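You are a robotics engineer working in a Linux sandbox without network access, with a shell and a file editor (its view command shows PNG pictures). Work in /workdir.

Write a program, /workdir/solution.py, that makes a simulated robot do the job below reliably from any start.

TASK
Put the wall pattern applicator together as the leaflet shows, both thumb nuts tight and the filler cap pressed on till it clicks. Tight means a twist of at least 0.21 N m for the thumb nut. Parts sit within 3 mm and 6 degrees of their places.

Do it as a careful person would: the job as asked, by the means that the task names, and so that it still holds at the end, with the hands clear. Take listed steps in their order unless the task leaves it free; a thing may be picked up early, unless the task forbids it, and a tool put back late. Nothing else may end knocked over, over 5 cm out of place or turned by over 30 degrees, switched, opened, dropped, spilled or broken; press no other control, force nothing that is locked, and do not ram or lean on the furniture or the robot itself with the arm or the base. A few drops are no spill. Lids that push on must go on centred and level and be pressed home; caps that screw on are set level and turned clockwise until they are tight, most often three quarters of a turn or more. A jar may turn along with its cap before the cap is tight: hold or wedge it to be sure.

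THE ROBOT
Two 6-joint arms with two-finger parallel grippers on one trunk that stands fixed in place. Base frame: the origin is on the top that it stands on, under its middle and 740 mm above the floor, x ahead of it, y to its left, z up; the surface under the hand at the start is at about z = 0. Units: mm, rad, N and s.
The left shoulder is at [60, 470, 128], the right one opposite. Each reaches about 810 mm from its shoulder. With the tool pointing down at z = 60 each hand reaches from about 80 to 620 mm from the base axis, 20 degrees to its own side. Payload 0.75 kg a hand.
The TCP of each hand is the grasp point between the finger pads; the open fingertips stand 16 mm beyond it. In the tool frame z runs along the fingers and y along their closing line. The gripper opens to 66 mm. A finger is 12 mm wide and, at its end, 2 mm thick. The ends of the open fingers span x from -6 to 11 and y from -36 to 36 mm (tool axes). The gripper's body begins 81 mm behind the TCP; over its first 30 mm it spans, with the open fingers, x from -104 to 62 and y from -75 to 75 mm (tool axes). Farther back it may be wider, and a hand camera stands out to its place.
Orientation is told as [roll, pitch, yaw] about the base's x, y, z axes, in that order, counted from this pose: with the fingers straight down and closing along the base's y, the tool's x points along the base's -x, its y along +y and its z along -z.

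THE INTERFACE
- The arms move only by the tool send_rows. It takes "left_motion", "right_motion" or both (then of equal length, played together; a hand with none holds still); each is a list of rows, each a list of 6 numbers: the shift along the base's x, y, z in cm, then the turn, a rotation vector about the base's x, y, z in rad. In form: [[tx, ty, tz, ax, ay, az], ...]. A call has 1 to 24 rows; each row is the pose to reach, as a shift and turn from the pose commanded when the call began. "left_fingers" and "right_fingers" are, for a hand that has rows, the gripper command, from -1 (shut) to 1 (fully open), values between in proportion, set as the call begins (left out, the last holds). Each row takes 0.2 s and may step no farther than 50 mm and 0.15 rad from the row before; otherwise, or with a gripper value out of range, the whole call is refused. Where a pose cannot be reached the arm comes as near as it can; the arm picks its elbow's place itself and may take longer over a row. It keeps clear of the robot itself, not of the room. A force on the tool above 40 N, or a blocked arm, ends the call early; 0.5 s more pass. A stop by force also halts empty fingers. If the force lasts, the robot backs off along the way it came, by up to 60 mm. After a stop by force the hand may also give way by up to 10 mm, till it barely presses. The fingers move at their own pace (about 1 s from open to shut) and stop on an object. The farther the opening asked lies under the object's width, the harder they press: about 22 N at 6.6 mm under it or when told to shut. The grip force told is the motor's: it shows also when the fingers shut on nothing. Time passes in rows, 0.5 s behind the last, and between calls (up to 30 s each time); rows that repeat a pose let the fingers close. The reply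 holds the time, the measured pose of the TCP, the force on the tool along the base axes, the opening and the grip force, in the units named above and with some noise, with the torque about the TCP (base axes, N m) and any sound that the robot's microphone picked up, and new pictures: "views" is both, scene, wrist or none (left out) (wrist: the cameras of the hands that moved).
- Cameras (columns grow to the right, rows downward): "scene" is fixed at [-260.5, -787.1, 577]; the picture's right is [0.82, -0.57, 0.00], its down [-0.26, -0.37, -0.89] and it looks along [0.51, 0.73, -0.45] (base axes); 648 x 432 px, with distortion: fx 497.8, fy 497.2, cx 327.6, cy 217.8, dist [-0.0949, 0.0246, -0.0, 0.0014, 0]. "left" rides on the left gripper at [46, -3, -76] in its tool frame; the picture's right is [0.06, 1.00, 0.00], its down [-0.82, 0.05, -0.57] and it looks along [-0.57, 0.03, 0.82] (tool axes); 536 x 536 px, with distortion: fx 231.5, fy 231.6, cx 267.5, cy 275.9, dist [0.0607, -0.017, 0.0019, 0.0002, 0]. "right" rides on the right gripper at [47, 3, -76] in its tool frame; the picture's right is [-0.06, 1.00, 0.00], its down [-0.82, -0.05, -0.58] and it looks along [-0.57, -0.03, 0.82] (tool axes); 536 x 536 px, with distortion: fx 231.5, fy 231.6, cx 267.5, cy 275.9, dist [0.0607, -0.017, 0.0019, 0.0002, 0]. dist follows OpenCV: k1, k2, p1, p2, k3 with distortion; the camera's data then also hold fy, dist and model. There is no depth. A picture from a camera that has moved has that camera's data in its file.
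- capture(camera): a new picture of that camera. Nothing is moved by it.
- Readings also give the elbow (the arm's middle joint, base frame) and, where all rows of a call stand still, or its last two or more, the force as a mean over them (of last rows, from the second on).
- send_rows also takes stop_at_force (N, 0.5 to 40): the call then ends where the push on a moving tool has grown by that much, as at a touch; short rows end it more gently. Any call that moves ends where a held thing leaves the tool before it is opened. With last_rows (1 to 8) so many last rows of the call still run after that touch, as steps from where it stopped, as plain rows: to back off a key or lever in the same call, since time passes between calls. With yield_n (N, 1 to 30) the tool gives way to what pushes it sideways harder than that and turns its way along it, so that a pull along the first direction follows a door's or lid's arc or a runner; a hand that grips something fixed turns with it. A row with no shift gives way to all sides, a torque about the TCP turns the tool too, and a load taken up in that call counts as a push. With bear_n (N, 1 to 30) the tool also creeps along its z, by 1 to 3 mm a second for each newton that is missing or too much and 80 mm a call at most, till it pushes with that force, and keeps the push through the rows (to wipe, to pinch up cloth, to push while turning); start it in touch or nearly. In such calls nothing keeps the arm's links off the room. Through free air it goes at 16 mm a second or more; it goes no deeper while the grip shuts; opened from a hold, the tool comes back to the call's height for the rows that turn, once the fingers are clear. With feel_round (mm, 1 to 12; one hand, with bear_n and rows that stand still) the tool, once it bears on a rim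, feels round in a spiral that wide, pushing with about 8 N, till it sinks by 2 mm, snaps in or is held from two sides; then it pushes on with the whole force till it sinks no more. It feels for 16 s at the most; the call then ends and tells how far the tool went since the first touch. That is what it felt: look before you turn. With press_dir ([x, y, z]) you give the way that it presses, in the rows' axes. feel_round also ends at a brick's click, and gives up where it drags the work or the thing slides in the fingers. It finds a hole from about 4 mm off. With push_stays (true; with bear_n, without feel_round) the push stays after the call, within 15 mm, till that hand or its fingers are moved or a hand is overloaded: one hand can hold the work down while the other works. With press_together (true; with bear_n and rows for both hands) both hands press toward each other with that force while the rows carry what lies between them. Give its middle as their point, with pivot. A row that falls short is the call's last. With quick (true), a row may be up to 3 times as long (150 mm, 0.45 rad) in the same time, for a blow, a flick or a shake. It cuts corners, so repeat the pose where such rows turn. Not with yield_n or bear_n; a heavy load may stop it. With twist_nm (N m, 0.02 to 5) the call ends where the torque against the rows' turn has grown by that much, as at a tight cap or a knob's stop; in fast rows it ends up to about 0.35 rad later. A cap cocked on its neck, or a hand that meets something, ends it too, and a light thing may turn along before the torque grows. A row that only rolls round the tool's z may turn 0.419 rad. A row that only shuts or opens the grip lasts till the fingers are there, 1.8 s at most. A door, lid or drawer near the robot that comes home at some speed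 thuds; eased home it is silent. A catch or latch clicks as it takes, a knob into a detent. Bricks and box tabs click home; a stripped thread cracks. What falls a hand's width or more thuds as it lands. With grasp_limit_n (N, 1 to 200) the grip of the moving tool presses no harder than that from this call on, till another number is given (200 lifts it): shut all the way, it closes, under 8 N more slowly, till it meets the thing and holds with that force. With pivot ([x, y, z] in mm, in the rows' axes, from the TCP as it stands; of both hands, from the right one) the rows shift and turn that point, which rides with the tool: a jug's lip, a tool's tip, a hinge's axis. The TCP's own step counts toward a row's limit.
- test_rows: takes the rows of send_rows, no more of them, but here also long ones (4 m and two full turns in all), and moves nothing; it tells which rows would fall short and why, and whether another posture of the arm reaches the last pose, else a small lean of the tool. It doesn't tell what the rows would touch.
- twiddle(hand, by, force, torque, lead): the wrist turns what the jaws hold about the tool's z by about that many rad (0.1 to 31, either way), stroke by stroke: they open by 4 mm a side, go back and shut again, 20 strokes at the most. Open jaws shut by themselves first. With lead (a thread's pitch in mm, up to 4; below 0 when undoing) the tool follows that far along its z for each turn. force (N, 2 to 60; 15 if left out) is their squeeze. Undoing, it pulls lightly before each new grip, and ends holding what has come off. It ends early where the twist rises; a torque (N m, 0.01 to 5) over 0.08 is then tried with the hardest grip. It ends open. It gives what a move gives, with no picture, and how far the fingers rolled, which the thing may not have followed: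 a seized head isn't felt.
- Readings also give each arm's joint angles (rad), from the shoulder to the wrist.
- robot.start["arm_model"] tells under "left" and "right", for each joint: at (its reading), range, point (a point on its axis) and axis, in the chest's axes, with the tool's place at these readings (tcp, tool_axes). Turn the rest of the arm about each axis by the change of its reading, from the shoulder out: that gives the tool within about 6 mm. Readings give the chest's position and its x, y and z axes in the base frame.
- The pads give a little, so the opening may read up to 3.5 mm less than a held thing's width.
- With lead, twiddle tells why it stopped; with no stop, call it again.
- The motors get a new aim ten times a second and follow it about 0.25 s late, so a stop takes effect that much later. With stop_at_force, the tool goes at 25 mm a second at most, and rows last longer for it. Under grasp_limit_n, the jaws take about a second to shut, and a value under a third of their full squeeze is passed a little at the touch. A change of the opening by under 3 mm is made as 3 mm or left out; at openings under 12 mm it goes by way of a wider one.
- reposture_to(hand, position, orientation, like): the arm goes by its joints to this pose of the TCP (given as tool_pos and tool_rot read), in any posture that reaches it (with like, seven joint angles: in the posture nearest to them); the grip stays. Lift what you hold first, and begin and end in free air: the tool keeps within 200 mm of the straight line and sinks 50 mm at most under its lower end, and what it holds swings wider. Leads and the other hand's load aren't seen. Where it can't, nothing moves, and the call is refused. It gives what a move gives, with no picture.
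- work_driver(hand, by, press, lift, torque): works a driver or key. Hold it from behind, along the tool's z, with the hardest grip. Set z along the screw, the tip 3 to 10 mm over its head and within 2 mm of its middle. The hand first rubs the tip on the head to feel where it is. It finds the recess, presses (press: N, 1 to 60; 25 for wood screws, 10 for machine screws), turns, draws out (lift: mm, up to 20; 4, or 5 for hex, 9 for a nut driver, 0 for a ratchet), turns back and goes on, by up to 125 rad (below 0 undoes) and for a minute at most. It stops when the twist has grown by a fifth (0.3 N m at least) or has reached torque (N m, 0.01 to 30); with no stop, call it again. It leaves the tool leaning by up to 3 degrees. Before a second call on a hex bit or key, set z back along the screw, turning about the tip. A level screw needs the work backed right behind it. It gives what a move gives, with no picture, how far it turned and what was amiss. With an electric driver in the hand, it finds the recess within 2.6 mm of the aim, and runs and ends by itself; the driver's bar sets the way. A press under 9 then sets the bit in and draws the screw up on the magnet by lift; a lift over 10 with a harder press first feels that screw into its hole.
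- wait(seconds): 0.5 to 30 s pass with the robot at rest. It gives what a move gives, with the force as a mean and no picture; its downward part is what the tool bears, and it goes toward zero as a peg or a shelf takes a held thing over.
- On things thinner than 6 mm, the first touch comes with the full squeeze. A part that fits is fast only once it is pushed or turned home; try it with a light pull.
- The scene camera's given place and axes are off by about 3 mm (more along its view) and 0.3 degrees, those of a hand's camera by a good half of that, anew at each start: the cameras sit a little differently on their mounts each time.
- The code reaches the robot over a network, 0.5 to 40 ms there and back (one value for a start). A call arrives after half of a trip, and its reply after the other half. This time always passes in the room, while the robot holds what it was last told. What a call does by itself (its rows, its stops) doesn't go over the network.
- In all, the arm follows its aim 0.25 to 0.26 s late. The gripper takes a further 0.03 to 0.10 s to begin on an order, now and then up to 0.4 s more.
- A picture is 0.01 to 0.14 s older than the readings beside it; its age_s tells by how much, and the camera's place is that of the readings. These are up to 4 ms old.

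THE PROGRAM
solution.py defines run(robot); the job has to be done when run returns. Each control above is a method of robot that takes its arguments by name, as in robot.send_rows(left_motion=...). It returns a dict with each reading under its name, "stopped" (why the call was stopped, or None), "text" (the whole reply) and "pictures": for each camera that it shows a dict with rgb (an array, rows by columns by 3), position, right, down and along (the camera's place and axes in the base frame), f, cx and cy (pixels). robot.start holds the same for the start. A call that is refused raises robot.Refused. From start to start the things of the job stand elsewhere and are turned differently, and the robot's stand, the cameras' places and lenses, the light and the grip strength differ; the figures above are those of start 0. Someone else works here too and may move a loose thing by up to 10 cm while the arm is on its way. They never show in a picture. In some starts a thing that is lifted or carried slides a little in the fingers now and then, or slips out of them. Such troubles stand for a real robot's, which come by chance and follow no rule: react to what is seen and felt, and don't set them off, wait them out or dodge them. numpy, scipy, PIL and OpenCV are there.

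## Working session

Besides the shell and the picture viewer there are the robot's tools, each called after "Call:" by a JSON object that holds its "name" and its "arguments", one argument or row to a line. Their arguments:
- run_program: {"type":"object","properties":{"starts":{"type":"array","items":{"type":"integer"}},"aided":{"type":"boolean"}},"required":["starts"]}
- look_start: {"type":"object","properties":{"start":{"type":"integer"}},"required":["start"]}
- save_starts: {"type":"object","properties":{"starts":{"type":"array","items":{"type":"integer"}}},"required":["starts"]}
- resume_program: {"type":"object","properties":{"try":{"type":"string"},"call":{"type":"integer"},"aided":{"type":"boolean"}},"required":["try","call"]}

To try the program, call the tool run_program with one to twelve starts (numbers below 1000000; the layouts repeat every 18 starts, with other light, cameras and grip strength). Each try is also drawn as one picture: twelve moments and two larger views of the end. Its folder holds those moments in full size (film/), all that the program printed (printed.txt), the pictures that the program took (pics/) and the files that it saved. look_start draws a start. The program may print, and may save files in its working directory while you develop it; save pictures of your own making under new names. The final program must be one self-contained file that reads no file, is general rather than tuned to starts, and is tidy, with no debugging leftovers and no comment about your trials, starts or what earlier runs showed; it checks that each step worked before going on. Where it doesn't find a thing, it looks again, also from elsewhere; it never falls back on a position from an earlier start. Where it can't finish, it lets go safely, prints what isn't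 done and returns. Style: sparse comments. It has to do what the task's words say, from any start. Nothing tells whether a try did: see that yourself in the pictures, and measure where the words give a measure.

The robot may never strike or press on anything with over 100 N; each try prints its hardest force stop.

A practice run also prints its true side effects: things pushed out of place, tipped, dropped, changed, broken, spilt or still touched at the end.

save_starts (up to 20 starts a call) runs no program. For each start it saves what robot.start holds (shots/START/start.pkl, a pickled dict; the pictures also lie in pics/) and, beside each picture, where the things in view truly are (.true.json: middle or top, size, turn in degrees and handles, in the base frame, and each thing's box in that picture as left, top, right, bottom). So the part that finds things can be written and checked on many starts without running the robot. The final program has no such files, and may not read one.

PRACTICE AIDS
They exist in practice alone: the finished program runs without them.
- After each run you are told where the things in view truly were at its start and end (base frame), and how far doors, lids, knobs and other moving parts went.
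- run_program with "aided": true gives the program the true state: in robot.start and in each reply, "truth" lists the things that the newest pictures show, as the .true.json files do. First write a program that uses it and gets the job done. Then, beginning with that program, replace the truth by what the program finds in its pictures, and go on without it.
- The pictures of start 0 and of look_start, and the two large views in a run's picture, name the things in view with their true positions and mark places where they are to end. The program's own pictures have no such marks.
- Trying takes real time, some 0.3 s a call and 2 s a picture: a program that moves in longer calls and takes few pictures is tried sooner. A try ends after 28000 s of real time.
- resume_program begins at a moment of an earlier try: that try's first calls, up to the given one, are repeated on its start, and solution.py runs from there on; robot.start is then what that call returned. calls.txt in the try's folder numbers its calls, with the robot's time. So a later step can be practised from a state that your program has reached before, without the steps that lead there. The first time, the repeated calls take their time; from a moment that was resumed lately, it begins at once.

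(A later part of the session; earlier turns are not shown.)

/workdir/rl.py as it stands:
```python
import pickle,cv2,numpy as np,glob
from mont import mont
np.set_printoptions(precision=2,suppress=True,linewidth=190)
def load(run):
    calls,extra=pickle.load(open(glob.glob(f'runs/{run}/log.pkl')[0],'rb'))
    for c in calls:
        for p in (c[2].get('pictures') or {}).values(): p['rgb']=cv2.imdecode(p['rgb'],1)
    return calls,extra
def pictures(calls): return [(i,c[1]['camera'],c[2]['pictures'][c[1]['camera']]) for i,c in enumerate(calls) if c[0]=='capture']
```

```bash
cd /workdir; cat p/1_arm.py p/5_plan.py
```

```text
# ---------------------------------------------------------------- one arm

HOP = [(9, 2), (16, 6), (16, 6), (11, 3), (7, 0), (3, 0), (1, 0), (0, 0), (0, 0), (0, 0)]


def way_out(tool):
    """The most upward direction that runs along the pads; beside an arm's foot, back along the fingers."""
    if min(norm((tool[:3, 3] - shoulder(side))[:2]) for side in SIDE) < 148:
        return -tool[:3, 2]
    way = Z - tool[2, 1] * tool[:3, 1] - 0.01 * tool[:3, 2]
    return way / norm(way)


class Arm:
    """Moves one arm by its true, calibrated tool pose, making up for the joints' friction."""

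    def __init__(self, robot, side):
        self.robot, self.side, self.clicked = robot, side, False
        self.read(robot.start)
        self.command = placed(DOWN, forward(side, self.q + sag(self.q))[:3, 3])
        self.checks = 2  # how many moves have borne out the commanded pose
        self.fix = np.zeros(15)  # joint offsets, base shift, flange error
        self.sightings = []
        self.mount = inv(self.reading) @ camera_pose(robot.start["pictures"][side])
        self.load = self.hold = None  # the part in the fingers and how it was taken
        self.held = self.origin = None  # its pose in the tool's axes and where it came from
        self.parked = False

    def read(self, reply):
        side = self.side
        M = shift(*reply[side + "_tool_pos"])
        M[:3, :3] = Rotation.from_euler("xyz", reply[side + "_tool_rot"]).as_matrix()
        self.reading = M @ DOWN
        self.q = np.delete(reply[side + "_joint angles"], 2)
        finer = inverse(side, self.reading)
        if finer is not None and np.abs(finer - self.q).max() < 0.01:
            self.q = finer
        self.width = reply[side + "_gripper_width"]
        self.squeeze = reply[side + "_gripper_force"]
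        self.force = np.array(reply[side + "_contact_force"])
        self.stopped, self.text = reply["stopped"], reply["text"]
        if heard := re.search("heard:.*(snap|click|pop)", self.text):
            self.clicked = heard[1] != "pop"

    def tool(self, q=None, fix=None):
        q = self.q if q is None else q
        fix = self.fix if fix is None else fix
        return shift(*fix[6:9]) @ forward(self.side, q + fix[:6]) @ exp(fix[9:])

    def solve(self, M, slack=0.0):
        """Joint readings that put the tool at M, or None."""
        q = inverse(self.side, shift(*-self.fix[6:9]) @ M @ inv(exp(self.fix[9:])))
        if q is None:
            return None
        q -= self.fix[:6]
        return q if (q > LOW - slack).all() and (q < HIGH + slack).all() else None

    def reaches(self, M, slack=0.0):
        q = self.solve(M, slack)
        return q is not None and sound(self.side, q)

    def aim(self):
        aim = inverse(self.side, self.command)
        return self.q + sag(self.q) if aim is None else aim

    def send(self, poses, opening=None, **options):
        start, self.command = self.command, poses[-1]
        options[self.side + "_motion"] = [[float(v) for v in (*(M - start)[:3, 3] / 10, *log(M @ inv(start))[3:])]
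                                          for M in poses]
        if opening is not None:
            options[self.side + "_fingers"] = float(np.clip(opening / 33 - 1, -1, 1))
        try:
            self.read(self.robot.send_rows(**options))
        except self.robot.Refused as refusal:
            self.command = start
            raise Trouble(str(refusal)) from None
        short = self.stopped or "out of reach" in self.text
        if short or "feel_round" in options:
            self.rebase()
        if self.load:
            self.load.pose = self.tool() @ self.held
            if self.width < self.hold.width - 5 or "left the tool" in str(self.stopped):
                self.load.known, self.load = False, None
                raise Trouble("it slipped out of the fingers")
        if short and "feel_round" not in options:
            raise Trouble(self.stopped or "the arm fell short")

    def rebase(self):
        """Takes note that the robot now holds the arm where it is."""
        self.command, self.checks = forward(self.side, self.q + sag(self.q)), 1

    def play(self, aims, **options):
        """Sends the joints' aims as rows, with more rows between those that lie too far apart."""
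        last, poses = self.aim(), []
        for aim in aims:
            distance, angle = apart(poses[-1] if poses else self.command, forward(self.side, aim))
            n = 1 + int(max(distance / 46, angle / 0.138))
            poses += [forward(self.side, last + (aim - last) * (k + 1) / n) for k in range(n)]
            last = aim
        for k in range(0, len(poses), 24):
            self.send(poses[k:k + 24], **options)

    def relax(self, **options):
        self.play([self.q + sag(self.q)], **options)

    def follow(self, path, **options):
        """Runs through joint vectors, one a row, each joint's aim leading it by its friction."""
        start = mark = self.q
        way, aims = np.zeros(6), []
        lead = np.clip(self.aim() - start - sag(start), -friction(start), friction(start))
        for q in path:
            moving = np.abs(q - mark) > 2e-4
            way = np.where(moving, np.sign(q - mark), way)
            mark = np.where(moving, q, mark)
            lead = np.where(moving, way * friction(q), lead)
            aims.append(q + sag(q) + lead)
        self.play(aims, **options)
        slid = (way * (self.q - start) > 3e-4) | (np.abs(np.array(path) - start).max(0) > 0.02)
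        self.checks += slid.sum() / 6
        self.command = forward(self.side, aims[-1] + slid * (self.q - path[-1]) / min(max(self.checks, 1), 6))

    def paced(self, way, step):
        """Samples way(0..1) into rows of at most step mm that ease out at the end."""
        ts = np.linspace(0, 1, 13)
        poses = [self.tool(way(t)) for t in ts]
        gaps = [apart(a, b) for a, b in zip(poses, poses[1:])]
        run = np.r_[0, np.cumsum([max(d / step, a / 0.1) + 1e-9 for d, a in gaps])]
        ease = min(0.7, run[-1] / 2)
        marks = np.linspace(0, run[-1] - ease, math.ceil(run[-1] - ease) + 1)[1:]
        return [way(t) for t in np.interp([*marks, run[-1] - 0.3 * ease, run[-1], run[-1]], run, ts)]

    def straight(self, start, goal, step=30):
        twist = log(goal @ inv(start))[3:]
        slack = np.max([np.full(6, 0.06), LOW - self.q, self.q - HIGH], 0) + 0.01

        def way(t):
            q = self.solve(placed(turn(t * twist) @ start, (1 - t) * start[:3, 3] + t * goal[:3, 3]), slack)
            if q is None:
                raise Trouble("out of reach")
            return q
        return self.paced(way, step)

    def line(self, goal, step=30, **options):
        self.follow(self.straight(self.tool(), goal, step), **options)

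    def arc(self, start, goal):
        return self.paced(lambda t: start + t * (goal - start), 36)

    def swing(self, q, **options):
        self.follow(self.arc(self.q, q), **options)

    def step(self, shifts, twist=(0, 0, 0), **options):
        """Rows as plain shifts of the commanded pose."""
        turned = placed(turn(twist) @ self.command, self.command[:3, 3])
        self.send([shift(*move) @ turned for move in shifts], **options)

    def slide(self, move, **options):
        n = min(20, 1 + int(norm(move) / 2.5))
        self.step([move * min(1, (k + 1) / n) for k in range(n + 2)], **options)

    def meets(self, way=Z):
        """Whether something pushes the tool that way by more than the joints' friction."""
        return self.force @ way > 18

    def lower(self, distance):
        """Goes down in short steps and stops at a resistance."""
        n = math.ceil(distance / 3.5)
        for _ in range(n):
            if not self.meets():
                self.slide(-distance / n * Z)

    def align(self, goal, at=(0, 0, 0), within=0.5, angle=0.02, tries=6):
        """Corrects the pose by hops that always end the same way, which leaves the joints' friction the same."""
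        side = turn(heading(self, goal[:3, 3]) * Z)[:3, 1]
        for k in range(tries):
            tool = self.tool()
            twist = log(goal @ inv(tool))[3:]
            miss = apply(goal, at) - apply(tool, at)
            if k and norm(miss * [1, 1, 0.3]) < within + 0.08 * k and (norm(twist) < angle or k > 3):
                break
            twist *= norm(twist) > 0.8 * angle and k in (1, 3)
            move = (0.7 if k > 1 else 1) * miss - np.cross(twist, tool[:3, :3] @ at) + 3 * (k == 0) * Z
            self.step([move + up * Z + aside * side for up, aside in HOP], twist)
        return apply(self.tool(), at) - apply(goal, at)

    def withdraw(self, distance, way=None):
        tool = self.tool()
        goal = shift(*distance * (way_out(tool) if way is None else way)) @ tool
        self.line(tool @ shift(z=-distance) if self.solve(goal, 0.07) is None else goal, 12)

    def roll(self, angle, pace, **options):
        """Turns about the tool's axis, clockwise as seen from the wrist for a positive angle."""
        n = max(1, math.ceil(abs(angle) / pace))
        self.send([self.command @ turn(angle * (k + 1) / n * Z) for k in range(n)], **options)

    def tighten(self, torque):
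        """Twists what the fingers hold clockwise; tells whether it took that torque. The fingers end open."""
        self.read(self.robot.twiddle(hand=self.side, by=1.2, force=60, torque=torque, lead=1.0))
        self.rebase()
        return "rose to the torque" in self.text

    def spring(self, at, force):
        """The change of the joints' aims that makes this point of the tool push with that force."""
        point = apply(self.tool(), at)
        return np.array([(apply(self.tool(self.q + 1e-4 * e), at) - point) @ force * 10 for e in np.eye(6)]) / STIFFNESS

    def grip(self, opening, **options):
        self.send([self.command], opening, **options)

    def look(self):
        return View(self, self.robot.capture(camera=self.side)["pictures"][self.side])


# ---------------------------------------------------------------- parts and ways to hold them

Hold = namedtuple("Hold", "pose width cost")
Patch = namedtuple("Patch", "tint length width level")
HALVES = [np.eye(4), turn(math.pi * Z)]
ROUND = [turn(a * DEG * Z) for a in range(0, 360, 30)]
UPRIGHT = (-54, -47, *range(-40, 41, 10), 47, 54)
AROUND, DIAMETERS = [side + tilt for side in (-90, 0, 90, 180) for tilt in UPRIGHT], range(0, 180, 15)


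def holds(centre, width, spins, reach, tilts=UPRIGHT, leans=(0,), ahead=2.0, cost=0.0):
    """Tool poses in a part's axes; the fingertips pass the centre by reach."""
    return [Hold(shift(*centre) @ turn(lean * DEG * Y) @ turn((spin + flip) * DEG * Z) @ DOWN @ turn(tilt * DEG * Y)
                 @ shift(-ahead, 0, reach - 16.6), width, cost)
            for lean in leans for spin in spins for flip in (0, 180) for tilt in tilts]


class Kind:
    """A sort of thing: how it looks from above, how it can lie, how it is held to go in and otherwise."""

    def __init__(self, name, shape, patch, turns=((0, 0, 0),), propped=(), lifts=(0,), twins=HALVES, grips=(),
                 others=(), askew=0, entry=0, loose=1):
        self.name, self.shape, self.patch, self.lifts, self.twins = name, shape, patch, lifts, twins
        self.grips, self.holds = list(grips), [*grips, *others]
        self.entry, self.loose = entry, loose  # it enters its seat so far and is let go so far above it
        self.long = patch.length > patch.width
        extent = np.ptp(shape.cloud, axis=0)
        self.lengthwise = turn((extent[1] > 2 * extent[0]) * math.pi / 2 * Z)
        self.rests, self.propped = [self.settled(angles) for angles in turns], [self.settled(a) for a in propped]
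        tips = [(0, 0, 0)] + [s * askew * DEG * axis for axis in (X, Y) for s in (-1, 1) if askew]
        self.landings = [(rest, self.grounded(turn(tip) @ rest))  # set down askew, it falls into its rest
                         for rest, angles in zip(self.rests, turns) if sum(angles) % 90 == 0 for tip in tips]

    def settled(self, angles):
        return self.grounded(turn(np.multiply(angles, DEG)) @ self.lengthwise)

    def grounded(self, M):
        """The pose with that orientation that touches the table at the origin."""
        return shift(*-apply(M, self.shape.middle)[:2], -apply(M, self.shape.cloud)[:, 2].min()) @ M

    @cached_property
    def stances(self):
        """The poses to try at a patch of its tint."""
        poses, yaws = [], (-2, 0, 2, 178, 180, 182) if self.long else range(0, 360, 10)
        for rest, yaw in itertools.product(self.rests + self.propped, yaws):
            M = turn(yaw * DEG * Z) @ rest
            if all(apart(M @ twin, other)[1] > 0.01 for twin in self.twins for other in poses):
                poses.append(M)
        return poses


def roller(name, tint, radius, end):
    return Kind(name, roller_shape(radius, end), Patch(tint, 149, 48, 35), propped=[(0, 7, 0), (0, 14, 0)],
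                lifts=(15, 0), entry=14, loose=2, grips=holds((0, 0, 0), 50, [90], 3, leans=(-27, -20, 0, 20, 27)))


BLOCK = Kind("bearing block", block_shape(), Patch("pale", 20, 20, 14),
             [(0, 0, 0), (90, 0, 0), (0, 90, 0), (180, 0, 0)], askew=20, entry=12, loose=3,
             grips=holds((0, 0, 13), 14, [0], 3),
             others=holds((0, 0, 10), 14, [0], 3, AROUND, cost=1) + holds((0, 0, 12), 20, [90], 2, AROUND, cost=1.5))
SPONGE, PATTERN, SCOOP = ROLLERS = [roller("sponge roller", "yellow", 25.15, 73.8),
                                    roller("pattern roller", "red", 25.15, 74.4),
                                    roller("scoop roller", "blue", 25.6, 73.6)]
WIPER = Kind("wiper", wiper_shape(), Patch("pale", 212, 33, 5), [(0, 0, 0), (82, 0, 0), (180, 0, 0)], entry=15.5,
             grips=[hold for y in (0, -25, 25) for hold in holds((0, y, 39), 12, [90], 5, cost=abs(y) / 40)],
             others=[hold for y in (-35, 35) for s in (-1, 1)
                     for hold in holds((-1.5 * s, y, 22.5), 45.5, [90], 4.4, [0], [82 * s], cost=1)])
BAR = Kind("keeper bar", bar_shape(), Patch("pale", 136, 20, 10), [(0, 0, 0), (90, 0, 0)], [(25, 0, 0)], (0, 8),
           askew=52, entry=20, grips=holds((0, 0, 7), 20, [0], 5) + holds((0, 0, 7), 20, [0], 2, cost=1.5),
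           others=[hold._replace(pose=shift(z=5) @ turn(s * 90 * DEG * X) @ hold.pose)
                   for s in (-1, 1) for hold in holds((0, 0, 5), 10, [0], 3, cost=1)])
NUT = Kind("thumb nut", nut_shape(), Patch("yellow", 28, 28, 14), [(0, 0, 0), (40, 0, 0), (90, 0, 0), (180, 0, 0)],
           askew=20, twins=ROUND, entry=10, grips=holds((0, 0, 10), 28, DIAMETERS, 6, [0], ahead=0),
           others=holds((0, 0, 10), 28, DIAMETERS, 5) + holds((0, 0, 9), 28, DIAMETERS, 2, AROUND, cost=1.5))
CAP = Kind("filler cap", cap_shape(), Patch("orange", 28, 28, 14), [(0, 0, 0), (90, 0, 0), (180, 0, 0)],
           askew=20, twins=ROUND, entry=8, loose=2, grips=holds((0, 0, 10), 28, DIAMETERS, 5),
           others=holds((0, 0, 8), 28, DIAMETERS, 2, AROUND, cost=1.5))
STAND, FULL_STAND = (Kind("wiper stand", stand_shape(full), Patch("wood", 236, 28, 14)) for full in (False, True))


class Part:
    def __init__(self, kind, pose=None):
        self.kind, self.shape, self.pose = kind, kind.shape, pose
        self.known, self.seated, self.fast = pose is not None, False, False

    @property
    def middle(self):
        return apply(self.pose, self.shape.middle)

    def meets(self, other):
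        points = apply(inv(other.pose) @ self.pose, np.r_[self.shape.cloud, [self.shape.middle]])
        return norm(self.middle - other.middle) < 14 or clearance(other.shape.solids, points) < -4.5

    def could_rest(self, things):
        """Whether the table or one of the things bears it and it is not sunk into any of them."""
        points = apply(self.pose, self.shape.cloud)
        lowest = points[points[:, 2] < points[:, 2].min() + 6]
        others = KDTree(np.concatenate([apply(M, shape.cloud) for shape, M in things]))
        return ((lowest[:, 2].min() < 9 or others.query(lowest)[0].min() < 9)
                and all(clearance(shape.solids, apply(inv(M), points)) > -6 for shape, M in things))


def surroundings():
    """The leaflet that leans beyond the frame's handle, and the jig, in the frame's axes."""
    shape = Shape(1)
    for k in range(9):
        shape.box((215 + 22 * k, 22, 0), (237 + 22 * k, 458, 30 * k + 35), grain=20)
    shape.box((-101, -135, 0), (153, 135, 6), grain=8)
    for x, s in itertools.product((-101, 112), (-1, 1)):
        shape.box((x, s * 94, 0), (x + 41, s * 135, 22), grain=4)
    return shape


def body():
    """The robot's trunk and the feet of its arms."""
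    shape = Shape(1)
    shape.barrel((0, 0, 0), 52, 40)
    shape.barrel((0, 0, 0), 28, 400)
    for side, (radius, height) in itertools.product(SIDE, ((105, 25), (78, 87), (63, 170))):
        shape.barrel((*shoulder(side)[:2], 0), radius, height)
    return shape


def guard():
    """The space round its trunk and its arms' feet that the robot keeps its hands out of."""
    shape = Shape(1)
    shape.barrel((0, 0, 0), 58, 46)
    shape.barrel((0, 0, 0), 35, 400)
    for side, (z, radius, height) in itertools.product(SIDE, ((0, 109, 25), (30, 119, 57))):
        shape.barrel((*shoulder(side)[:2], z), radius, height)
    return shape


def hand():
    shape = Shape(1)
    for box in *PALM, ((-16, -45, -25), (17, 45, 17)), ((-27, -55, -75), (25, 55, -25)):
        shape.box(*box, grain=12)
    return shape


SURROUNDINGS, GUARD, OTHER_HAND = surroundings(), guard(), hand()
ROBOT = [(body(), np.eye(4)), (GUARD, np.eye(4))]
FINGER_POINTS = np.array([FINGER[a] + t * (FINGER[b] - FINGER[a]) for t in np.linspace(0, 1, 9)
                          for a, b in ((0, 1), (2, 3), (2, 4), (3, 5), (0, 6), (1, 7))])


def room(tool, opening, things, table=0.0):
    """The hand's least distance from the things and from a table at that level."""
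    fingers = FINGER_POINTS + opening / 2 * Y
    points = apply(tool, np.r_[fingers, fingers * [1, -1, 1], PALM_CORNERS])
    least = points[:, 2].min() - table
    solids, wrist = finger_solids(opening) + PALM_SOLIDS, apply(tool, -100 * Z)
    for shape, M in things:
        if norm(apply(M, shape.middle) - wrist) < shape.radius + 175:
            cloud = apply(inv(tool) @ M, shape.cloud)
            cloud = cloud[(np.abs(cloud[:, :2]) < 125).all(1) & (cloud[:, 2] < 36)]
            if len(cloud):
                least = min(least, clearance(solids, cloud), clearance(shape.solids, apply(inv(M), points)))
    return least


def passable(tool, opening, things, table, least):
    return all(room(shift(*up * way_out(tool)) @ tool, opening, things, table) > least for up in (0, 12, 30))


def table_under(part, pose):
    """The lowest level that the fingers may come to at this part; they may brush the table beside a long one."""
    return min(0, apply(pose, part.shape.cloud)[:, 2].min()) - 3 * part.kind.long


def workable(tool):
    return tool[2, 2] < -0.55 and abs(tool[2, 1]) < 0.65


def strain(arm, tool):
    """How awkward it is for the arm to work at this pose; None where it cannot."""
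    low = arm.solve(tool, -0.04)
    if low is None or not sound(arm.side, low) or arm.solve(shift(z=30) @ tool, -0.02) is None:
        return None
    margin = np.minimum(low - LOW, HIGH - low)
    gap = room(forward(arm.side, low), 36, ROBOT[1:], -np.inf) if norm(tool[:2, 3]) < 135 else np.inf
    return ((0.12 / (margin + 0.05)).clip(0.25).sum() - 1.5 + (low[5] / 2.5) ** 2 + 8 * max(0, 1.0 - low[2]) ** 2
            + 3.5 * (1 + tool[2, 2]) + 0.25 * max(0, 12 - gap))
```

```bash
cd /workdir; cat p/6_find.py; cat dev0.py dev1.py dev3.py lg.py
```

```text
# ---------------------------------------------------------------- finding things

CELL = 3


class Overview:
    """The tints that some views show, as seen from straight above."""

    def __init__(self, views, centre=(360, 0), reach=(390, 640)):
        self.views, self.levels = views, {}
        spans = (np.arange(c - r, c + r, CELL) for c, r in zip(centre, reach))
        self.cells = np.stack(np.meshgrid(*spans, indexing="ij"), -1)

    def layer(self, tint, z):
        if z not in self.levels:
            grid = np.dstack([self.cells, np.full(self.cells.shape[:2], z)])
            total, weights = 0, 1e-9
            for view in self.views:
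                pixels = view.pixels(grid)
                tints = view.tints_at(pixels)
                weight = view.sample(view.free, pixels) * (300 / norm(grid - view.eye, axis=-1)) ** 4
                weight *= 1 - 0.9 * tints[..., TINTS["green"]]
                total, weights = total + tints * weight[..., None], weights + weight
            self.levels[z] = (total / weights[..., None]).astype(np.float16)
        return self.levels[z][..., TINTS[tint]].astype(np.float32)

    def covered(self, things, z, margin=0):
        """The cells where the things reach above the level z."""
        mask = np.zeros(self.cells.shape[:2], np.uint8)
        for shape, M in things:
            for corners in shape.bulks:
                corners = apply(M, corners)
                if corners[:, 2].max() > z:
                    cells = np.round((corners[:, :2] - self.cells[0, 0]) / CELL).astype(np.int32)
                    cv2.fillConvexPoly(mask, cv2.convexHull(cells[:, ::-1].copy()), 1)
        return cv2.dilate(mask, np.ones((2 * margin + 1,) * 2)) > 0

    def peaks(self, patch, lift, count, things):
        """Poses where the tint stands out in the patch's outline, off the things, with how well it does."""
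        z = patch.level + lift
        layer, bare = self.layer(patch.tint, z), self.layer("bare", z)
        span = np.arange(-(patch.length // 2 // CELL) - 4, patch.length // 2 // CELL + 5) * CELL
        x, y = np.meshgrid(span, span, indexing="ij")
        yaws = np.arange(0, 180, 3) * DEG if patch.length > patch.width else [0]
        merits = []
        for a in yaws:
            along, across = x * math.cos(a) + y * math.sin(a), y * math.cos(a) - x * math.sin(a)
            out = np.maximum(abs(along) - patch.length / 2, abs(across) - patch.width / 2)
            out = out if len(yaws) > 1 else np.hypot(x, y) - patch.width / 2
            inner, ring = out < -1, (out > 3) & (out < 10)
            merits.append(cv2.filter2D(layer, -1, inner / inner.sum() - ring / ring.sum())
                          * cv2.filter2D(0.5 + 0.5 * bare, -1, ring / ring.sum()))
        merit, yaw = np.max(merits, 0) * ~self.covered(things, lift + 9), np.argmax(merits, 0)
        tops = np.argwhere((merit >= cv2.dilate(merit, np.ones((9, 9)))) & (merit > 0.05))
        tops = sorted(map(tuple, tops), key=lambda top: -merit[top])[:count]
        return [(merit[top], shift(*self.cells[top], lift) @ turn(yaws[yaw[top]] * Z)) for top in tops]

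    def clutter(self, things):
        """Whatever else stands on the table, as clouds of points."""
        clouds = []
        for z, top in (5, 8), (14, 18), (35, 38), (50, 60):
            mask = ((self.layer("bare", z) < 0.25) & ~self.covered(things, 0, 3 + z // 3)).astype(np.uint8)
            mask = cv2.morphologyEx(mask, cv2.MORPH_OPEN, np.ones((3, 3)))
            inside = cv2.erode(mask, np.ones((3, 3)))
            inside[::4, ::4] = 0
            clouds += [(*cell, top) for cell in self.cells[mask > inside]]
        clouds, shapes = np.array(clouds, float).reshape(-1, 3), []
        for tile in np.unique(clouds[:, :2] // 150, axis=0):
            shapes.append(Shape(1))
            shapes[-1].cloud = clouds[(clouds[:, :2] // 150 == tile).all(1)]
        return shapes


def evidence(found):
    """How strongly a fit speaks for its pose; parts mostly stand upright."""
    return (found.score - 0.4) * math.sqrt(found.count) * (1.15 if found.pose[2, 2] > 0.95 else 1)


def recognise(kind, guesses, views, blinds):
    """The guess that fits best in the nearest views, and how well; the views need not quite agree."""
    middle = apply(guesses[0], kind.shape.middle)
    outline = apply(guesses[0], kind.shape.cloud[::7])

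    def worth(view):
        return (view.shows(outline) & ~hidden(blinds, view.eye, outline, 0)).mean() ** 3 / norm(view.eye - middle)

    views = [view for view in sorted(views, key=worth)[-3:] if worth(view) > 1e-4]
    if not views:
        return 0, guesses[0]
    upright = [M for M in guesses if M[2, 2] > 0.95]
    trials = [[fit(kind.shape, search(kind.shape, [M], [view], 3, 1)[0], [view], [2, 2, 0.3, 0.01, 0.01, 0.08],
                   (2, 1.5), blinds, shift(*apply(M, kind.shape.middle))) for view in views]
              for some in (upright, [M for M in guesses if M[2, 2] <= 0.95])
              for M in search(kind.shape, some, views, 15 if kind.long else 9, 1.5, 2, slack=2)]
    fits = max(trials, key=lambda fits: sum(map(evidence, fits)))
    return np.mean([found.score * found.count / (found.count + 5) for found in fits]), fits[-1].pose


def candidates(kind, count, overview, lifts, things, blinds):
    """Poses in which the overview may show things of that kind, each with its merit."""
    found = []
    for lift in lifts:
        for merit, M in overview.peaks(kind.patch, lift, 3 * count + 3, things):
            score, pose = recognise(kind, [M @ stance for stance in kind.stances], overview.views, blinds)
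            found.append((score + 0.25 * merit - 0.05 * (lift not in kind.lifts), pose))
    return found


def measure(part, views, blinds):
    """The part's pose from close by, whichever way it lies."""
    kind, shape, middle = part.kind, part.shape, part.middle
    x, y, _ = (part.pose @ inv(kind.lengthwise))[:3, 0]
    foot = shift(*middle[:2], apply(part.pose, shape.cloud)[:, 2].min()) @ turn(math.atan2(y, x) * Z)
    swings = (-0.03, 0, 0.03) if kind.long else (-0.12, 0, 0.12)
    near = [shift(*middle + z * Z) @ turn(a * Z) @ shift(*-middle) @ part.pose for a in swings for z in range(-8, 9, 4)]
    far = [shift(z=z) @ foot @ stance for stance in kind.stances for z in (-3, 3, -foot[2, 3])[:2 + (foot[2, 3] > 6)]]

    def fitted(M, tilts=(0.005, 0.005), reaches=(4, 3, 2, 1.5)):
        return fit(shape, M, views, [4, 4, 4, *tilts, 0.2], reaches, blinds, placed(foot, apply(M, shape.middle)))

    guesses = search(shape, near, views, 14, 1) + search(shape, far, views, 14, 1, 4)
    best = max(map(fitted, guesses), key=evidence)
    pivot = placed(foot, apply(best.pose, shape.middle))
    roll = 0.005 if kind is BAR and np.abs(best.pose[2, 1:3]).min() < 0.2 else 0.2
    tips = [0 * X, roll * X, -roll * X, *(s * (0.05 if kind.long else 0.2) * Y for s in (-1, 1))]
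    tipped = [pivot @ turn(tip) @ inv(pivot) @ best.pose for tip in tips]
    if best.score < 0.6 and not kind.long:
        anyhow = [shift(*middle[:2], 1) @ kind.grounded(turn(v)) for v in Rotation.random(1200, 1).as_rotvec()]
        tipped += search(shape, anyhow, views, 14, 1.5, 12)
    tipped = max((fitted(M, (roll, 0.2), (7, 5, 3, 2, 1.5)) for M in tipped), key=evidence)
    if evidence(tipped) > (1.5 if kind is WIPER else 1.12) * evidence(best):
        best = tipped

    def explained(found):
        sunk = min(0, apply(found.pose, shape.cloud)[:, 2].min())
        return ((found.score - (0.15 if kind is NUT else 0.4)) * found.count - sunk ** 2 / 8
                + 2 * found.pose[:3, 2] @ part.pose[:3, 2])

    # end for end, a small part has much the same outline; the edges within it decide
    ends = [best.pose @ shift(z=2 * shape.middle[2] + z) @ turn(math.pi * X) for z in (0, 6, -6) if not kind.long]
    ends = [found for found in (fitted(M, (0.02, 0.02)) for M in ends) if found.score > 0.45]
    return max([best, *ends], key=explained)


import pickle, traceback
np.set_printoptions(precision=2, suppress=True, linewidth=170)
class Tap:
    """records every call"""
    def __init__(s, robot):
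        s.r = robot; s.start = robot.start; s.Refused = robot.Refused; s.calls = [('start', {}, s.strip(robot.start))]
    def strip(s, d):
        d = dict(d)
        if d.get('pictures'): d['pictures'] = {k: {**v, 'rgb': cv2.imencode('.png', v['rgb'])[1]} for k, v in d['pictures'].items()}
        return d
    def __getattr__(s, name):
        def f(**kw):
            r = getattr(s.r, name)(**kw); s.calls.append((name, kw, s.strip(r)))
            if (r.get('t') or 0) > LIMIT[0]: raise RuntimeError('dev time limit')
            return r
        return f
LIMIT = [2800]; LOG = []; TAP = [None]; TXT = []; SNAPS = {}
def trace_log(tag, *a):
    n = len(TAP[0].calls) - 1 if TAP[0] else 0
    if len(a) > 2 and isinstance(a[1], View):
        part, v, f = a[:3]
        LOG.append((n, tag, part.kind.name if part else 'frame', v.arm.side, v.tool, v.pose, v.width, f.pose))
        a = (part.kind.name if part else '', 'score %.2f/%d' % (f.score, f.count), *[x * [1, 1, 1, 57.3, 57.3, 57.3] for x in a[3:]])
    TXT.append(' '.join([str(n), tag] + [('%.2f' % x if isinstance(x, float) else str(x)) for x in a]))
KINDS = {'bearing block': BLOCK, 'keeper bar': BAR, 'paint wiper': WIPER, 'thumb nut': NUT, 'filler cap': CAP, 'pattern roller': PATTERN, 'sponge roller': SPONGE, 'scoop roller': SCOOP}
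def say(arm): return [l for l in arm.text.split('\n') if not l.startswith(('left_', 'right_', 'chest', 'left j', 'right j', 't:'))]
def truth_near(point):
    T = [c[2]['truth'] for c in TAP[0].calls if 'truth' in c[2]][-32:] if TAP[0] else []
    for some in T[::-1]:
        t = min(some, key=lambda t: norm(np.array(t['centre']) - point), default=None)
        if t and norm(np.array(t['centre']) - point) < 25: return '%s %s yaw %s tilt %s' % (t['name'], t['centre'], t['yaw'], t['tilt'])
def snapshot(job):
    return dict(frame=job.frame.tolist(), parts=[(None if p.pose is None else p.pose.tolist(), p.known, p.seated) for p in job.parts],
                arms=[dict(fix=a.fix.tolist(), mount=a.mount.tolist(), command=a.command.tolist(), parked=a.parked) for a in job.arms],
                clutter=[c.cloud.astype(int).tolist() for c in job.clutter])
def restore(robot, S):
    job = Job.__new__(Job); job.frame = np.array(S['frame']); job.arms = []; job.letdowns = []; job.snags = []; job.goal = (None, None); job.clutter = []; job.daring = 0
    job.parts = [Part(kind) for kind, _ in STEPS] + [Part(STAND)]
    for p, (M, known, seated) in zip(job.parts, S['parts']): p.pose, p.known, p.seated = None if M is None else np.array(M), known, seated
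    for c in S['clutter']:
        if c: job.clutter.append(Shape(1)); job.clutter[-1].cloud = np.array(c, float)
    for side, A in zip(SIDE, S['arms']):
        a = Arm.__new__(Arm); a.robot, a.side, a.clicked, a.origin = robot, side, False, None; a.read(robot.start); a.checks = 2; a.sightings = []; a.load = a.hold = a.held = None
        a.fix, a.mount, a.command, a.parked = np.array(A['fix']), np.array(A['mount']), np.array(A['command']), A['parked']; job.arms.append(a)
    return job
_mount = Job.mount
def mount(job, kind, seat):
    C = TAP[0].calls; n = max(k for k, c in enumerate(C) if c[0] not in ('capture', 'test_rows')); step = next(k for k, s in enumerate(STEPS) if s[1] is seat)
    SNAPS[step] = dict(snapshot(job), call=n, step=step); trace_log('STEP', step, kind.name, 't', C[n][2]['t'])
    return _mount(job, kind, seat)
Job.mount = mount
def logged(main):
    def run(robot):
        robot = TAP[0] = Tap(robot)
        try: main(robot)
        except Exception: trace_log('CRASH', traceback.format_exc())
        finally: open('log.txt', 'w').write('\n'.join(TXT) + '\n'); pickle.dump((robot.calls, (LOG, SNAPS)), open('log.pkl', 'wb'))
    return run
run = logged(run)
def main(robot):
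    job = Job(robot); job.prepare()
    for kind, seat in STEPS:
        try: job.mount(kind, seat)
        except Trouble as e: print('FAILED', kind.name, e); trace_log('FAILED', kind.name, e); job.empty_hands()
    for arm in job.arms: job.park(arm)
run = logged(main)

# test harness: lets go of some parts on the way, so that the recovery gets practised
LIMIT[0] = 3300
DOOM = {}
_pick, _send = Job.pick, Arm.send
def pick(job, arm, part, hold, **k):
    DOOM['rows'] = None
    _pick(job, arm, part, hold, **k)
    rng = DOOM.setdefault('rng', np.random.default_rng(int(abs(job.frame[0, 3]) * 1000)))
    if DOOM.get('n', 0) < 4 and not k and rng.random() < (0.1 if part.kind is BLOCK else 0.2): DOOM['rows'] = int(rng.integers(3, 32))
def send(arm, poses, opening=None, **options):
    k = DOOM.get('rows')
    if arm.load and k is not None:
        if k < len(poses):
            DOOM['rows'] = None; DOOM['n'] = DOOM.get('n', 0) + 1
            if k: _send(arm, poses[:k], opening, **options)
            part, arm.load = arm.load, None
            trace_log('DROP', part.kind.name, part.middle)
            _send(arm, poses[k:k + 3], min(66, arm.width + 12))
            part.pose, part.known = arm.tool() @ arm.held, False
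            raise Trouble('dropped for the test')
        DOOM['rows'] -= len(poses)
    _send(arm, poses, opening, **options)
Job.pick, Arm.send = pick, send
"""python3 lg.py run step [maxlines] [grep-out]"""
import sys,re
L=open(f'runs/{sys.argv[1]}/log.txt').read().split('\n');on=False;out=[]
for l in L:
    w=l.split()
    if len(w)>2 and w[1]=='STEP': on=w[2] in sys.argv[2].split(',')
    if on and not(len(sys.argv)>4 and len(w)>1 and w[1] in sys.argv[4].split(',')): out.append(re.sub(r'\[ ','[',re.sub(r' +',' ',l)).replace('; the commanded pose is now the measured one','')[:170])
print('\n'.join(out[:int(sys.argv[3]) if len(sys.argv)>3 else 60]))
```

```bash
cd /workdir; cat p/0_base.py; cat tx.py; sed -n 1,40p sh.py; cat rp.py
```

```text
"""Assembles the wall pattern applicator with two arms and their wrist cameras.

Lengths are in mm, angles in rad, poses are 4x4 matrices in the base frame.
"""
import copy
import itertools
import math
import re
from collections import namedtuple
from contextlib import suppress
from functools import cached_property, lru_cache

import cv2
import numpy as np
from scipy.optimize import least_squares
from scipy.spatial import ConvexHull, KDTree
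from scipy.spatial.transform import Rotation

X, Y, Z = np.eye(3)
DEG = math.pi / 180
norm = np.linalg.norm


class Trouble(Exception):
    """A step did not work out."""


# ---------------------------------------------------------------- poses

def shift(x=0.0, y=0.0, z=0.0):
    M = np.eye(4)
    M[:3, 3] = x, y, z
    return M


def turn(vector):
    M = np.eye(4)
    M[:3, :3] = cv2.Rodrigues(np.array(vector, float))[0]
    return M


def exp(d):
    M = turn(d[3:])
    M[:3, 3] = d[:3]
    return M


def log(M):
    return np.r_[M[:3, 3], Rotation.from_matrix(M[:3, :3]).as_rotvec()]


def inv(M):
    N = np.eye(4)
    N[:3, :3] = M[:3, :3].T
    N[:3, 3] = -M[:3, 3] @ M[:3, :3]
    return N


def apply(M, points):
    return np.asarray(points, float) @ M[:3, :3].T + M[:3, 3]


def placed(M, point):
    """The orientation of M at another point."""
    N = M.copy()
    N[:3, 3] = point
    return N


def apart(A, B):
    """Distance and angle between two poses."""
    cos = (np.sum(A[:3, :3] * B[:3, :3]) - 1) / 2
    return norm(A[:3, 3] - B[:3, 3]), math.acos(min(1, max(-1, cos)))


DOWN = turn(math.pi * Y)


# ---------------------------------------------------------------- kinematics

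SIDE = {"left": -1, "right": 1}
UPPER, FORE, HAND = math.hypot(59.5, 300), 300.0, 199.8
CRANK = math.atan2(59.5, 300)
LOW = np.array([-3.0, -1.75, 0.33, -2.9, 0.25, -2.97])
HIGH = np.array([3.0, 1.2, 3.03, 2.9, 2.15, 2.97])
STIFFNESS = np.array([43, 265, 190, 78, 37, 10.4])  # N m per rad


def shoulder(side):
    return np.array([60.0, -470.0 * SIDE[side], 128.0])


def forward(side, q):
    s = SIDE[side]
    return (shift(*shoulder(side)) @ turn(s * q[0] * Z) @ turn(q[1] * Y) @ shift(59.5, 0, 300)
            @ turn(q[2] * Y) @ shift(z=FORE) @ turn(s * q[3] * Z) @ turn(q[4] * Y)
            @ turn(s * q[5] * Z) @ shift(z=HAND))


def inverse(side, M):
    s = SIDE[side]
    x, y, z = M[:3, 3] - HAND * M[:3, 2] - shoulder(side)
    cos = (x * x + y * y + z * z - UPPER ** 2 - FORE ** 2) / (2 * UPPER * FORE)
    if abs(cos) > 1:
        return None
    bend, waist = math.acos(cos), math.atan2(y, x)
    lift = math.atan2(math.hypot(x, y), z) - math.atan2(FORE * math.sin(bend), UPPER + FORE * cos)
    ca, sa, cb, sb = math.cos(waist), math.sin(waist), math.cos(lift + bend), math.sin(lift + bend)
    W = np.array([[ca * cb, sa * cb, -sb], [-sa, ca, 0], [ca * sb, sa * sb, cb]]) @ M[:3, :3]
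    return np.array([s * waist, lift - CRANK, bend + CRANK, s * math.atan2(W[1, 2], W[0, 2]),
                     math.acos(min(1, max(-1, W[2, 2]))), s * math.atan2(W[2, 1], -W[2, 0])])


def levers(q):
    """How far the upper arm, the forearm and the hand each reach out."""
    pitch = q[1] + q[2]
    return np.array([UPPER * math.sin(q[1] + CRANK), FORE * math.sin(pitch),
                     HAND * (math.sin(pitch) * math.cos(q[4]) + math.cos(pitch) * math.cos(q[3]) * math.sin(q[4]))])


def sound(side, q):
    """Whether the elbow is still bent and the forearm keeps off the trunk."""
    foot, way = shoulder(side)[:2], np.array([math.cos(q[0]), SIDE[side] * math.sin(q[0])])
    return q[2] > 0.45 and norm(foot + min(-foot @ way, levers(q)[:2].sum()) * way) > 62


def ordinary(side, q):
    """Whether the hand hangs low and the joints keep away from where the robot would pick another posture."""
    tool = forward(side, q)
    return sound(side, q) and tool[2, 2] < -0.45 and tool[2, 3] < 420 and levers(q)[:2].sum() > 90


def sag(q):
    """How far each joint's aim has to lead it to bear the arm's weight."""
    upper, fore, hand = levers(q)
    return -1e-5 * np.array([0, 6.4 * upper + 2.9 * fore + 1.1 * hand, 3.6 * fore + 1.7 * hand, 0, 3.3 * hand, 0])


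def friction(q):
    """Half of each joint's dead band; it grows with the load on the joint."""
    upper, fore, _ = levers(q)
    return 1e-3 * np.array([5.2, 1.5 + 0.023 * max(upper + fore, 150), 1.3 + 0.026 * max(fore, 120), 2.5, 2.0, 3.0])
from rl import *
import sys
calls,_=pickle.load(open(f'runs/{sys.argv[1]}/log.pkl','rb'))
for n in map(int,sys.argv[2:]):
    c=calls[n];print(n,{k:(v if 'motion' not in k else len(v)) for k,v in c[1].items()},[l for l in c[2]['text'].split('\n') if not l.startswith(('left_','right_','chest','t:'))],[(c[2][s+'_tool_pos'],c[2][s+'_joint angles']) for s in ('left','right') if s+'_motion' in c[1]])
"""show logged fits: python3 sh.py run n1 n2 ... [-c cols] [-r radius]"""
from rl import *
import src,sys
from src import *
KN={k.name:k.shape for k in vars(src).values() if isinstance(k,Kind)};KN['frame']=FRAME
class FA: pass
def mkview(calls,LOG,n):
    p=list(calls[n][2]['pictures'].values())[0];es=[e for e in LOG if e[0]==n]
    a=FA();a.q=np.zeros(6);a.width=es[0][6] if es else 66;T=es[0][4] if es else np.eye(4);a.tool=lambda q:T;a.mount=inv(T)@es[0][5] if es else np.eye(4)
    return View(a,p),es
def show(run,ns,r=130,cols=3,sz=600,gam=.7,plain=False,centre=None):
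    calls,(LOG,_)=load(run);ims=[]
    for n in ns:
        while calls[n][0]!='capture': n-=1
        v,es=mkview(calls,LOG,n);c=np.array([268,215.]);pts=[]
        for e in es:
            p=trace(v,KN[e[2]],e[7],())[1];pts.append(p)
            if e[2]!='frame' and len(p): c=(p.min(0)+p.max(0))/2
        if centre is not None: c=np.array(centre,float)
        sc=sz/(2*r);A=np.array([[sc,0,sz/2-c[0]*sc],[0,sc,sz/2-c[1]*sc]])
        im=cv2.warpAffine((255*(v.rgb[:,:,::-1]/255)**gam).astype('u1'),A,(sz,sz),flags=cv2.INTER_CUBIC)
        for p,col in zip(pts,[(0,0,255),(255,0,255),(255,255,0)]*5):
            for q in (p*sc+A[:,2]) if not plain else []: cv2.circle(im,tuple(np.round(q*16).astype(int)),18,col,-1,cv2.LINE_AA,4)
        ims.append(im)
    mont(ims,'v/a.png',cols,labels=[str(n) for n in ns])
if __name__=='__main__':
    import argparse;P=argparse.ArgumentParser();P.add_argument('run');P.add_argument('n',type=int,nargs='+');P.add_argument('-r',type=int,default=130);P.add_argument('-c',type=int,default=3);P.add_argument('-s',type=int,default=500);P.add_argument('-p',action='store_true')
    a=P.parse_args();show(a.run,a.n,a.r,a.c,a.s,plain=a.p)
from rl import *
import src,time,os
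exec(open('dev0.py').read(),src.__dict__)
from src import *
class Replay:
    """replays a log; motion calls are matched loosely: jump to the reading before the next capture"""
    Refused=KeyError
    def __init__(s,calls): s.calls=calls[:1];s.all=calls;s.start=calls[0][2];s.n=0
    def nextcap(s): return next((n for n in range(s.n+1,len(s.all)) if s.all[n][0]=='capture'),len(s.all))
    def send_rows(s,**kw):
        side='left' if 'left_motion' in kw else 'right';n=s.nextcap()
        return [c for c in s.all[:n] if c[0]!='capture'][-1][2]
    def capture(s,**kw):
        s.n=s.nextcap();s.calls=s.all[:s.n+1];assert s.all[s.n][1]==kw;return s.all[s.n][2]
def views_at(job,calls,ns):
    A={a.side:a for a in job.arms};V=[]
    for n in ns:
        a=A[calls[n][1]['camera']];a.read([c for c in calls[:n] if c[0]!='capture'][-1][2]);V.append(View(a,calls[n][2]['pictures'][a.side]))
    return V
def job_at(run,step):
    calls,(LOG,S)=load(run);r=Replay(calls);r.start=calls[S[step]['call']][2];return restore(r,S[step]),calls,LOG
```

```bash
cd /workdir; python3 lg.py 032_start261 11 70 aligned,frame,load,slide?,pick; python3 tx.py 032_start261 655 656 657 658 659 665 666 667 668 669 670 671 672 673 | cut -c1-420
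```

```text
455 STEP 11 keeper bar t 841.10
455 plan keeper bar True right [0.17 0. -0.98] 0.16 [260.38 -177.53 70. ] [0. 0. 1.]
460 last [0.76 0.98] [0.07 0.03 -0.24] [343.57 -511.48 -0.42] keeper bar [350.0, -511.0, 5.0] yaw -6.0 tilt 0
460 plan keeper bar True right [0.18 -0. -0.98] 0.16 [260.38 -177.53 70. ] [0. 0. 1.]
467 down -0.32 5.10
468 gripped 19.10 33.50 [0.32 1.36 0.6 -0. 0.01 -0. ] [0. 0.2 4.2]
477 entered [-0.49 0.1 18.91 -0.35 0.04 0.04] [-0.3 -0.7 10.3]
478 entered [-0.81 -0.27 17.57 -0.53 0.14 0.07] [-0.1 -0.6 8.1]
479 felt [7.53 -5.37 17.51 0.18 0.12 -0.38] [-1.5 -4. 6.9] ['the right tool went since the first touch: [-8.5, 5.3, 0.1]']
479 entered [7.53 -5.37 17.51 0.18 0.12 -0.38] [-1.5 -4. 6.9]
485 entered [-1. -0.25 16.62 -0.13 0.04 -0.04] [0.2 -0.3 7.5]
488 sunk [-1.44 -0.57 16.38 -1.04 0.42 -0.17] [-1.2 -3.5 22.5]
488 more [-1.44 -0.57 16.38 -1.04 0.42 -0.17] [-1.2 -3.5 22.5]
488 more [-1.44 -0.57 16.38 -1.04 0.42 -0.17] [-1.2 -3.5 22.5]
492 seen keeper bar score 0.73/119 [-0.14 -0.27 -8.93 0.31 0.14 -0.03]
494 seen keeper bar score 0.34/274 [0.02 0.03 -0.79 -0.45 0.99 -0.11]
496 seen keeper bar score 0.34/422 [-0.07 0.08 1.43 -0.75 0.92 -0.08]
496 truth bearing block [265.0, -176.0, 57.0] yaw 91.0 tilt 0
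496 TROUBLE keeper bar it is not at its place
505 found keeper bar 0.90 [325.43 -232.34 9.98] [-0. 1. -0.02] keeper bar [328.0, -230.0, 13.0] yaw -90.0 tilt 95
505 plan keeper bar False right [-0.17 0.02 -0.98] 2.79 [116.06 -180. 7.88] [0. 0.79 0.62]
510 last [0.61 0.95] [0.02 0.01 -0.06] [325.02 -227.3 14.26] keeper bar [328.0, -230.0, 13.0] yaw -90.0 tilt 95
510 plan keeper bar False right [0.04 0.02 -1. ] 2.29 [116.06 -180. 7.88] [0. 0.79 0.62]
517 down 0.75 1.28
518 gripped 9.40 32.80 [0.24 -0.17 -0.22 -0. -0. 0. ] [0.1 -0.2 6.5]
527 put -0.36 [-1.8 -1.1 7.2]
530 plan keeper bar False right [-0. -0.62 -0.79] 2.71 [116.06 -180. 7.88] [0. 0.79 0.62]
534 last [0.82 0.8 ] [0.07 0.01 0.02] [120.48 -179.47 -0.33] keeper bar [125.0, -179.0, 5.0] yaw -180.0 tilt 0
534 plan keeper bar True right [-0. -0.01 -1. ] 0.75 [260.38 -177.53 70. ] [0. 0. 1.]
538 last [0.72 0.94] [-0.07 0.05 -0.13] [120.25 -179.41 -0.26] keeper bar [125.0, -179.0, 5.0] yaw -180.0 tilt 0
538 plan keeper bar True right [0. -0. -1.] 0.75 [260.38 -177.53 70. ] [0. 0. 1.]
546 down 0.53 0.80
547 gripped 19.10 33.60 [-0.46 -0.02 -0.33 0. -0. -0.01] [0.1 0.6 7.9]
549 DROP keeper bar [244.19 -173.96 112.72]
550 TROUBLE keeper bar dropped for the test
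559 found keeper bar 0.71 [257.98 19.7 84.9 ] [0. 0. 1.] keeper bar [265.0, 37.0, 75.0] yaw -90.0 tilt 0
559 plan keeper bar True right [-0.17 0. -0.98] 2.96 [260.38 -177.53 70. ] [0. 0. 1.]
564 last [0.49 0.43] [0.28 -0.02 0.02] [262.3 16.12 73.06] keeper bar [265.0, 37.0, 75.0] yaw -90.0 tilt 0
564 TROUBLE keeper bar it is not where it was
576 found keeper bar 0.83 [25.53 -91.9 88.68] [0. 0.43 0.9 ] None
576 plan keeper bar True right [0.31 0.43 -0.85] 1.50 [260.38 -177.53 70. ] [0. 0. 1.]
584 last [0.12 0.11] [-0.02 -0.06 -0.04] [28.1 -74.09 86.79] None
584 TROUBLE keeper bar it is not where it was
593 found keeper bar 0.93 [244.21 25.25 84.91] [-0.01 0. 1. ] None
593 plan keeper bar True right [0.33 -0. -0.94] 1.50 [260.38 -177.53 70. ] [0. 0. 1.]
597 last [0 0] [0.02 0.04 -0.01] [260.9 36.06 69.51] keeper bar [265.0, 37.0, 75.0] yaw -90.0 tilt 0
597 TROUBLE keeper bar it is not where it was
609 found keeper bar 0.71 [260.48 42.81 88.8 ] [0. 0.42 0.91] keeper bar [265.0, 37.0, 75.0] yaw -90.0 tilt 0
609 plan keeper bar True right [-0.16 0.42 -0.89] 1.46 [260.38 -177.53 70. ] [0. 0. 1.]
616 last [0.45 0. ] [-0.07 0.27 0.04] [260.9 36.65 66.37] keeper bar [265.0, 37.0, 75.0] yaw -90.0 tilt 0
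616 TROUBLE keeper bar it is not where it was
628 found keeper bar 0.68 [26.52 -165.91 88.74] [-0. 0.43 0.9 ] None
628 plan keeper bar True right [-0.16 -0.43 -0.89] 1.46 [260.38 -177.53 70. ] [0. 0. 1.]
635 last [0.09 0.01] [0. -0. 0.] [42.77 -152.14 89.05] None
635 TROUBLE keeper bar it is not where it was
644 found keeper bar 0.63 [-125.27 73.61 16.76] [0. 0.42 0.91] None
644 plan keeper bar True left [-0. 0. -1.]
651 last [0.67 0.56] [0.04 -0.08 -0.02] [-125.14 78.93 -11.48] None
651 plan keeper bar False right [-0.18 0.02 -0.98] 2.50 [83.41 -181.97 7.88] [0. -0.79 0.62]
657 TROUBLE keeper bar there is no room for the hand
664 found keeper bar 0.78 [-129.62 -92.13 18. ] [-0. 1. 0.01] None
664 plan keeper bar False left [-0.17 -0.01 -0.98] 2.64 [123.94 140. 7.88] [0. 0.79 0.62]
669 last [0.52] [-0.05 -0.08 0.1 ] [-120.42 -105.7 19.4 ] None
669 TROUBLE keeper bar it is not where it was
672 TROUBLE keeper bar the arm fell short
675 TROUBLE keeper bar the arm fell short
678 TROUBLE keeper bar the arm fell short
678 FAILED keeper bar the arm fell short
655 {'left_motion': 24} ["left hand out of reach, approached as far as the arm can: row 3 (row 3: the arm would meet the robot's body; short by 36.0 mm and 0.052 rad)", "left joints allow a turn about the tool's z of: [2.967, 0.0]"] [([-79.7, 101.6, 157.1], [1.936, 0.162, 0.0, 1.602, -0.005, 1.415, 0.024])]
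656 {'left_motion': 24} ["left hand out of reach, approached as far as the arm can: row 3 (row 3: the arm would meet the robot's body; short by 35.0 mm and 0.052 rad)", "left joints allow a turn about the tool's z of: [2.967, 0.0]"] [([-79.7, 101.6, 157.2], [1.936, 0.162, 0.0, 1.602, -0.005, 1.415, 0.024])]
657 {'left_motion': 24} ["left hand out of reach, approached as far as the arm can: row 3 (row 3: the arm would meet the robot's body; short by 35.0 mm and 0.052 rad)", "left joints allow a turn about the tool's z of: [2.967, 0.0]"] [([-79.6, 101.7, 157.4], [1.936, 0.162, 0.0, 1.602, -0.005, 1.415, 0.024])]
658 {'left_motion': 1} ["left joints allow a turn about the tool's z of: [2.967, 0.0]"] [([-79.5, 101.7, 157.5], [1.936, 0.162, 0.0, 1.602, -0.005, 1.415, 0.024])]
659 {'left_motion': 1, 'left_fingers': 1.0} ["left joints allow a turn about the tool's z of: [2.967, 0.0]"] [([-79.5, 101.7, 157.5], [1.936, 0.161, 0.0, 1.602, -0.005, 1.415, 0.024])]
665 {'left_motion': 16, 'left_fingers': 1.0} ["left joints allow a turn about the tool's z of: [3.491, -1.222]"] [([-157.6, -43.4, 110.5], [1.995, 0.618, 0.0, 1.058, -0.068, 1.283, 0.457])]
666 {'camera': 'left'} ['taken'] []
667 {'left_motion': 5, 'left_fingers': 1.0} ["left hand out of reach, approached as far as the arm can: row 3 (row 3: the arm would meet the robot's body; short by 15.0 mm and 0.0 rad)", "left joints allow a turn about the tool's z of: [3.316, -0.349]"] [([-136.4, -79.6, 85.3], [1.934, 0.75, 0.0, 0.906, -0.059, 1.302, 0.396])]
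668 {'left_motion': 4, 'left_fingers': 1.0} ["left hand out of reach, approached as far as the arm can: row 1 (row 1: the arm would meet the robot's body; short by 11.0 mm and 0.017 rad)", "left joints allow a turn about the tool's z of: [3.316, -0.349]"] [([-136.5, -79.7, 85.3], [1.934, 0.75, 0.0, 0.904, -0.059, 1.302, 0.396])]
669 {'left_motion': 4, 'left_fingers': 1.0} ["left hand out of reach, approached as far as the arm can: row 1 (row 1: the arm would meet the robot's body; short by 11.0 mm and 0.017 rad)", "left joints allow a turn about the tool's z of: [3.316, -0.349]"] [([-136.5, -79.8, 85.4], [1.934, 0.75, 0.0, 0.904, -0.059, 1.302, 0.396])]
670 {'left_motion': 1} ["left joints allow a turn about the tool's z of: [3.316, -0.349]"] [([-136.5, -79.9, 85.4], [1.934, 0.75, 0.0, 0.904, -0.059, 1.302, 0.396])]
671 {'left_motion': 1, 'left_fingers': 1.0} ["left joints allow a turn about the tool's z of: [3.316, -0.349]"] [([-136.5, -79.9, 85.4], [1.934, 0.752, 0.0, 0.902, -0.059, 1.302, 0.396])]
672 {'left_motion': 24} ["left hand out of reach, approached as far as the arm can: row 1 (row 1: the arm would meet the robot's body; short by 31.0 mm and 0.0 rad)", "left joints allow a turn about the tool's z of: [3.316, -0.349]"] [([-136.6, -80.1, 85.5], [1.934, 0.752, 0.0, 0.902, -0.059, 1.302, 0.396])]
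673 {'left_motion': 1} ["left joints allow a turn about the tool's z of: [3.316, -0.349]"] [([-136.6, -80.1, 85.5], [1.934, 0.752, 0.0, 0.902, -0.059, 1.302, 0.396])]
```

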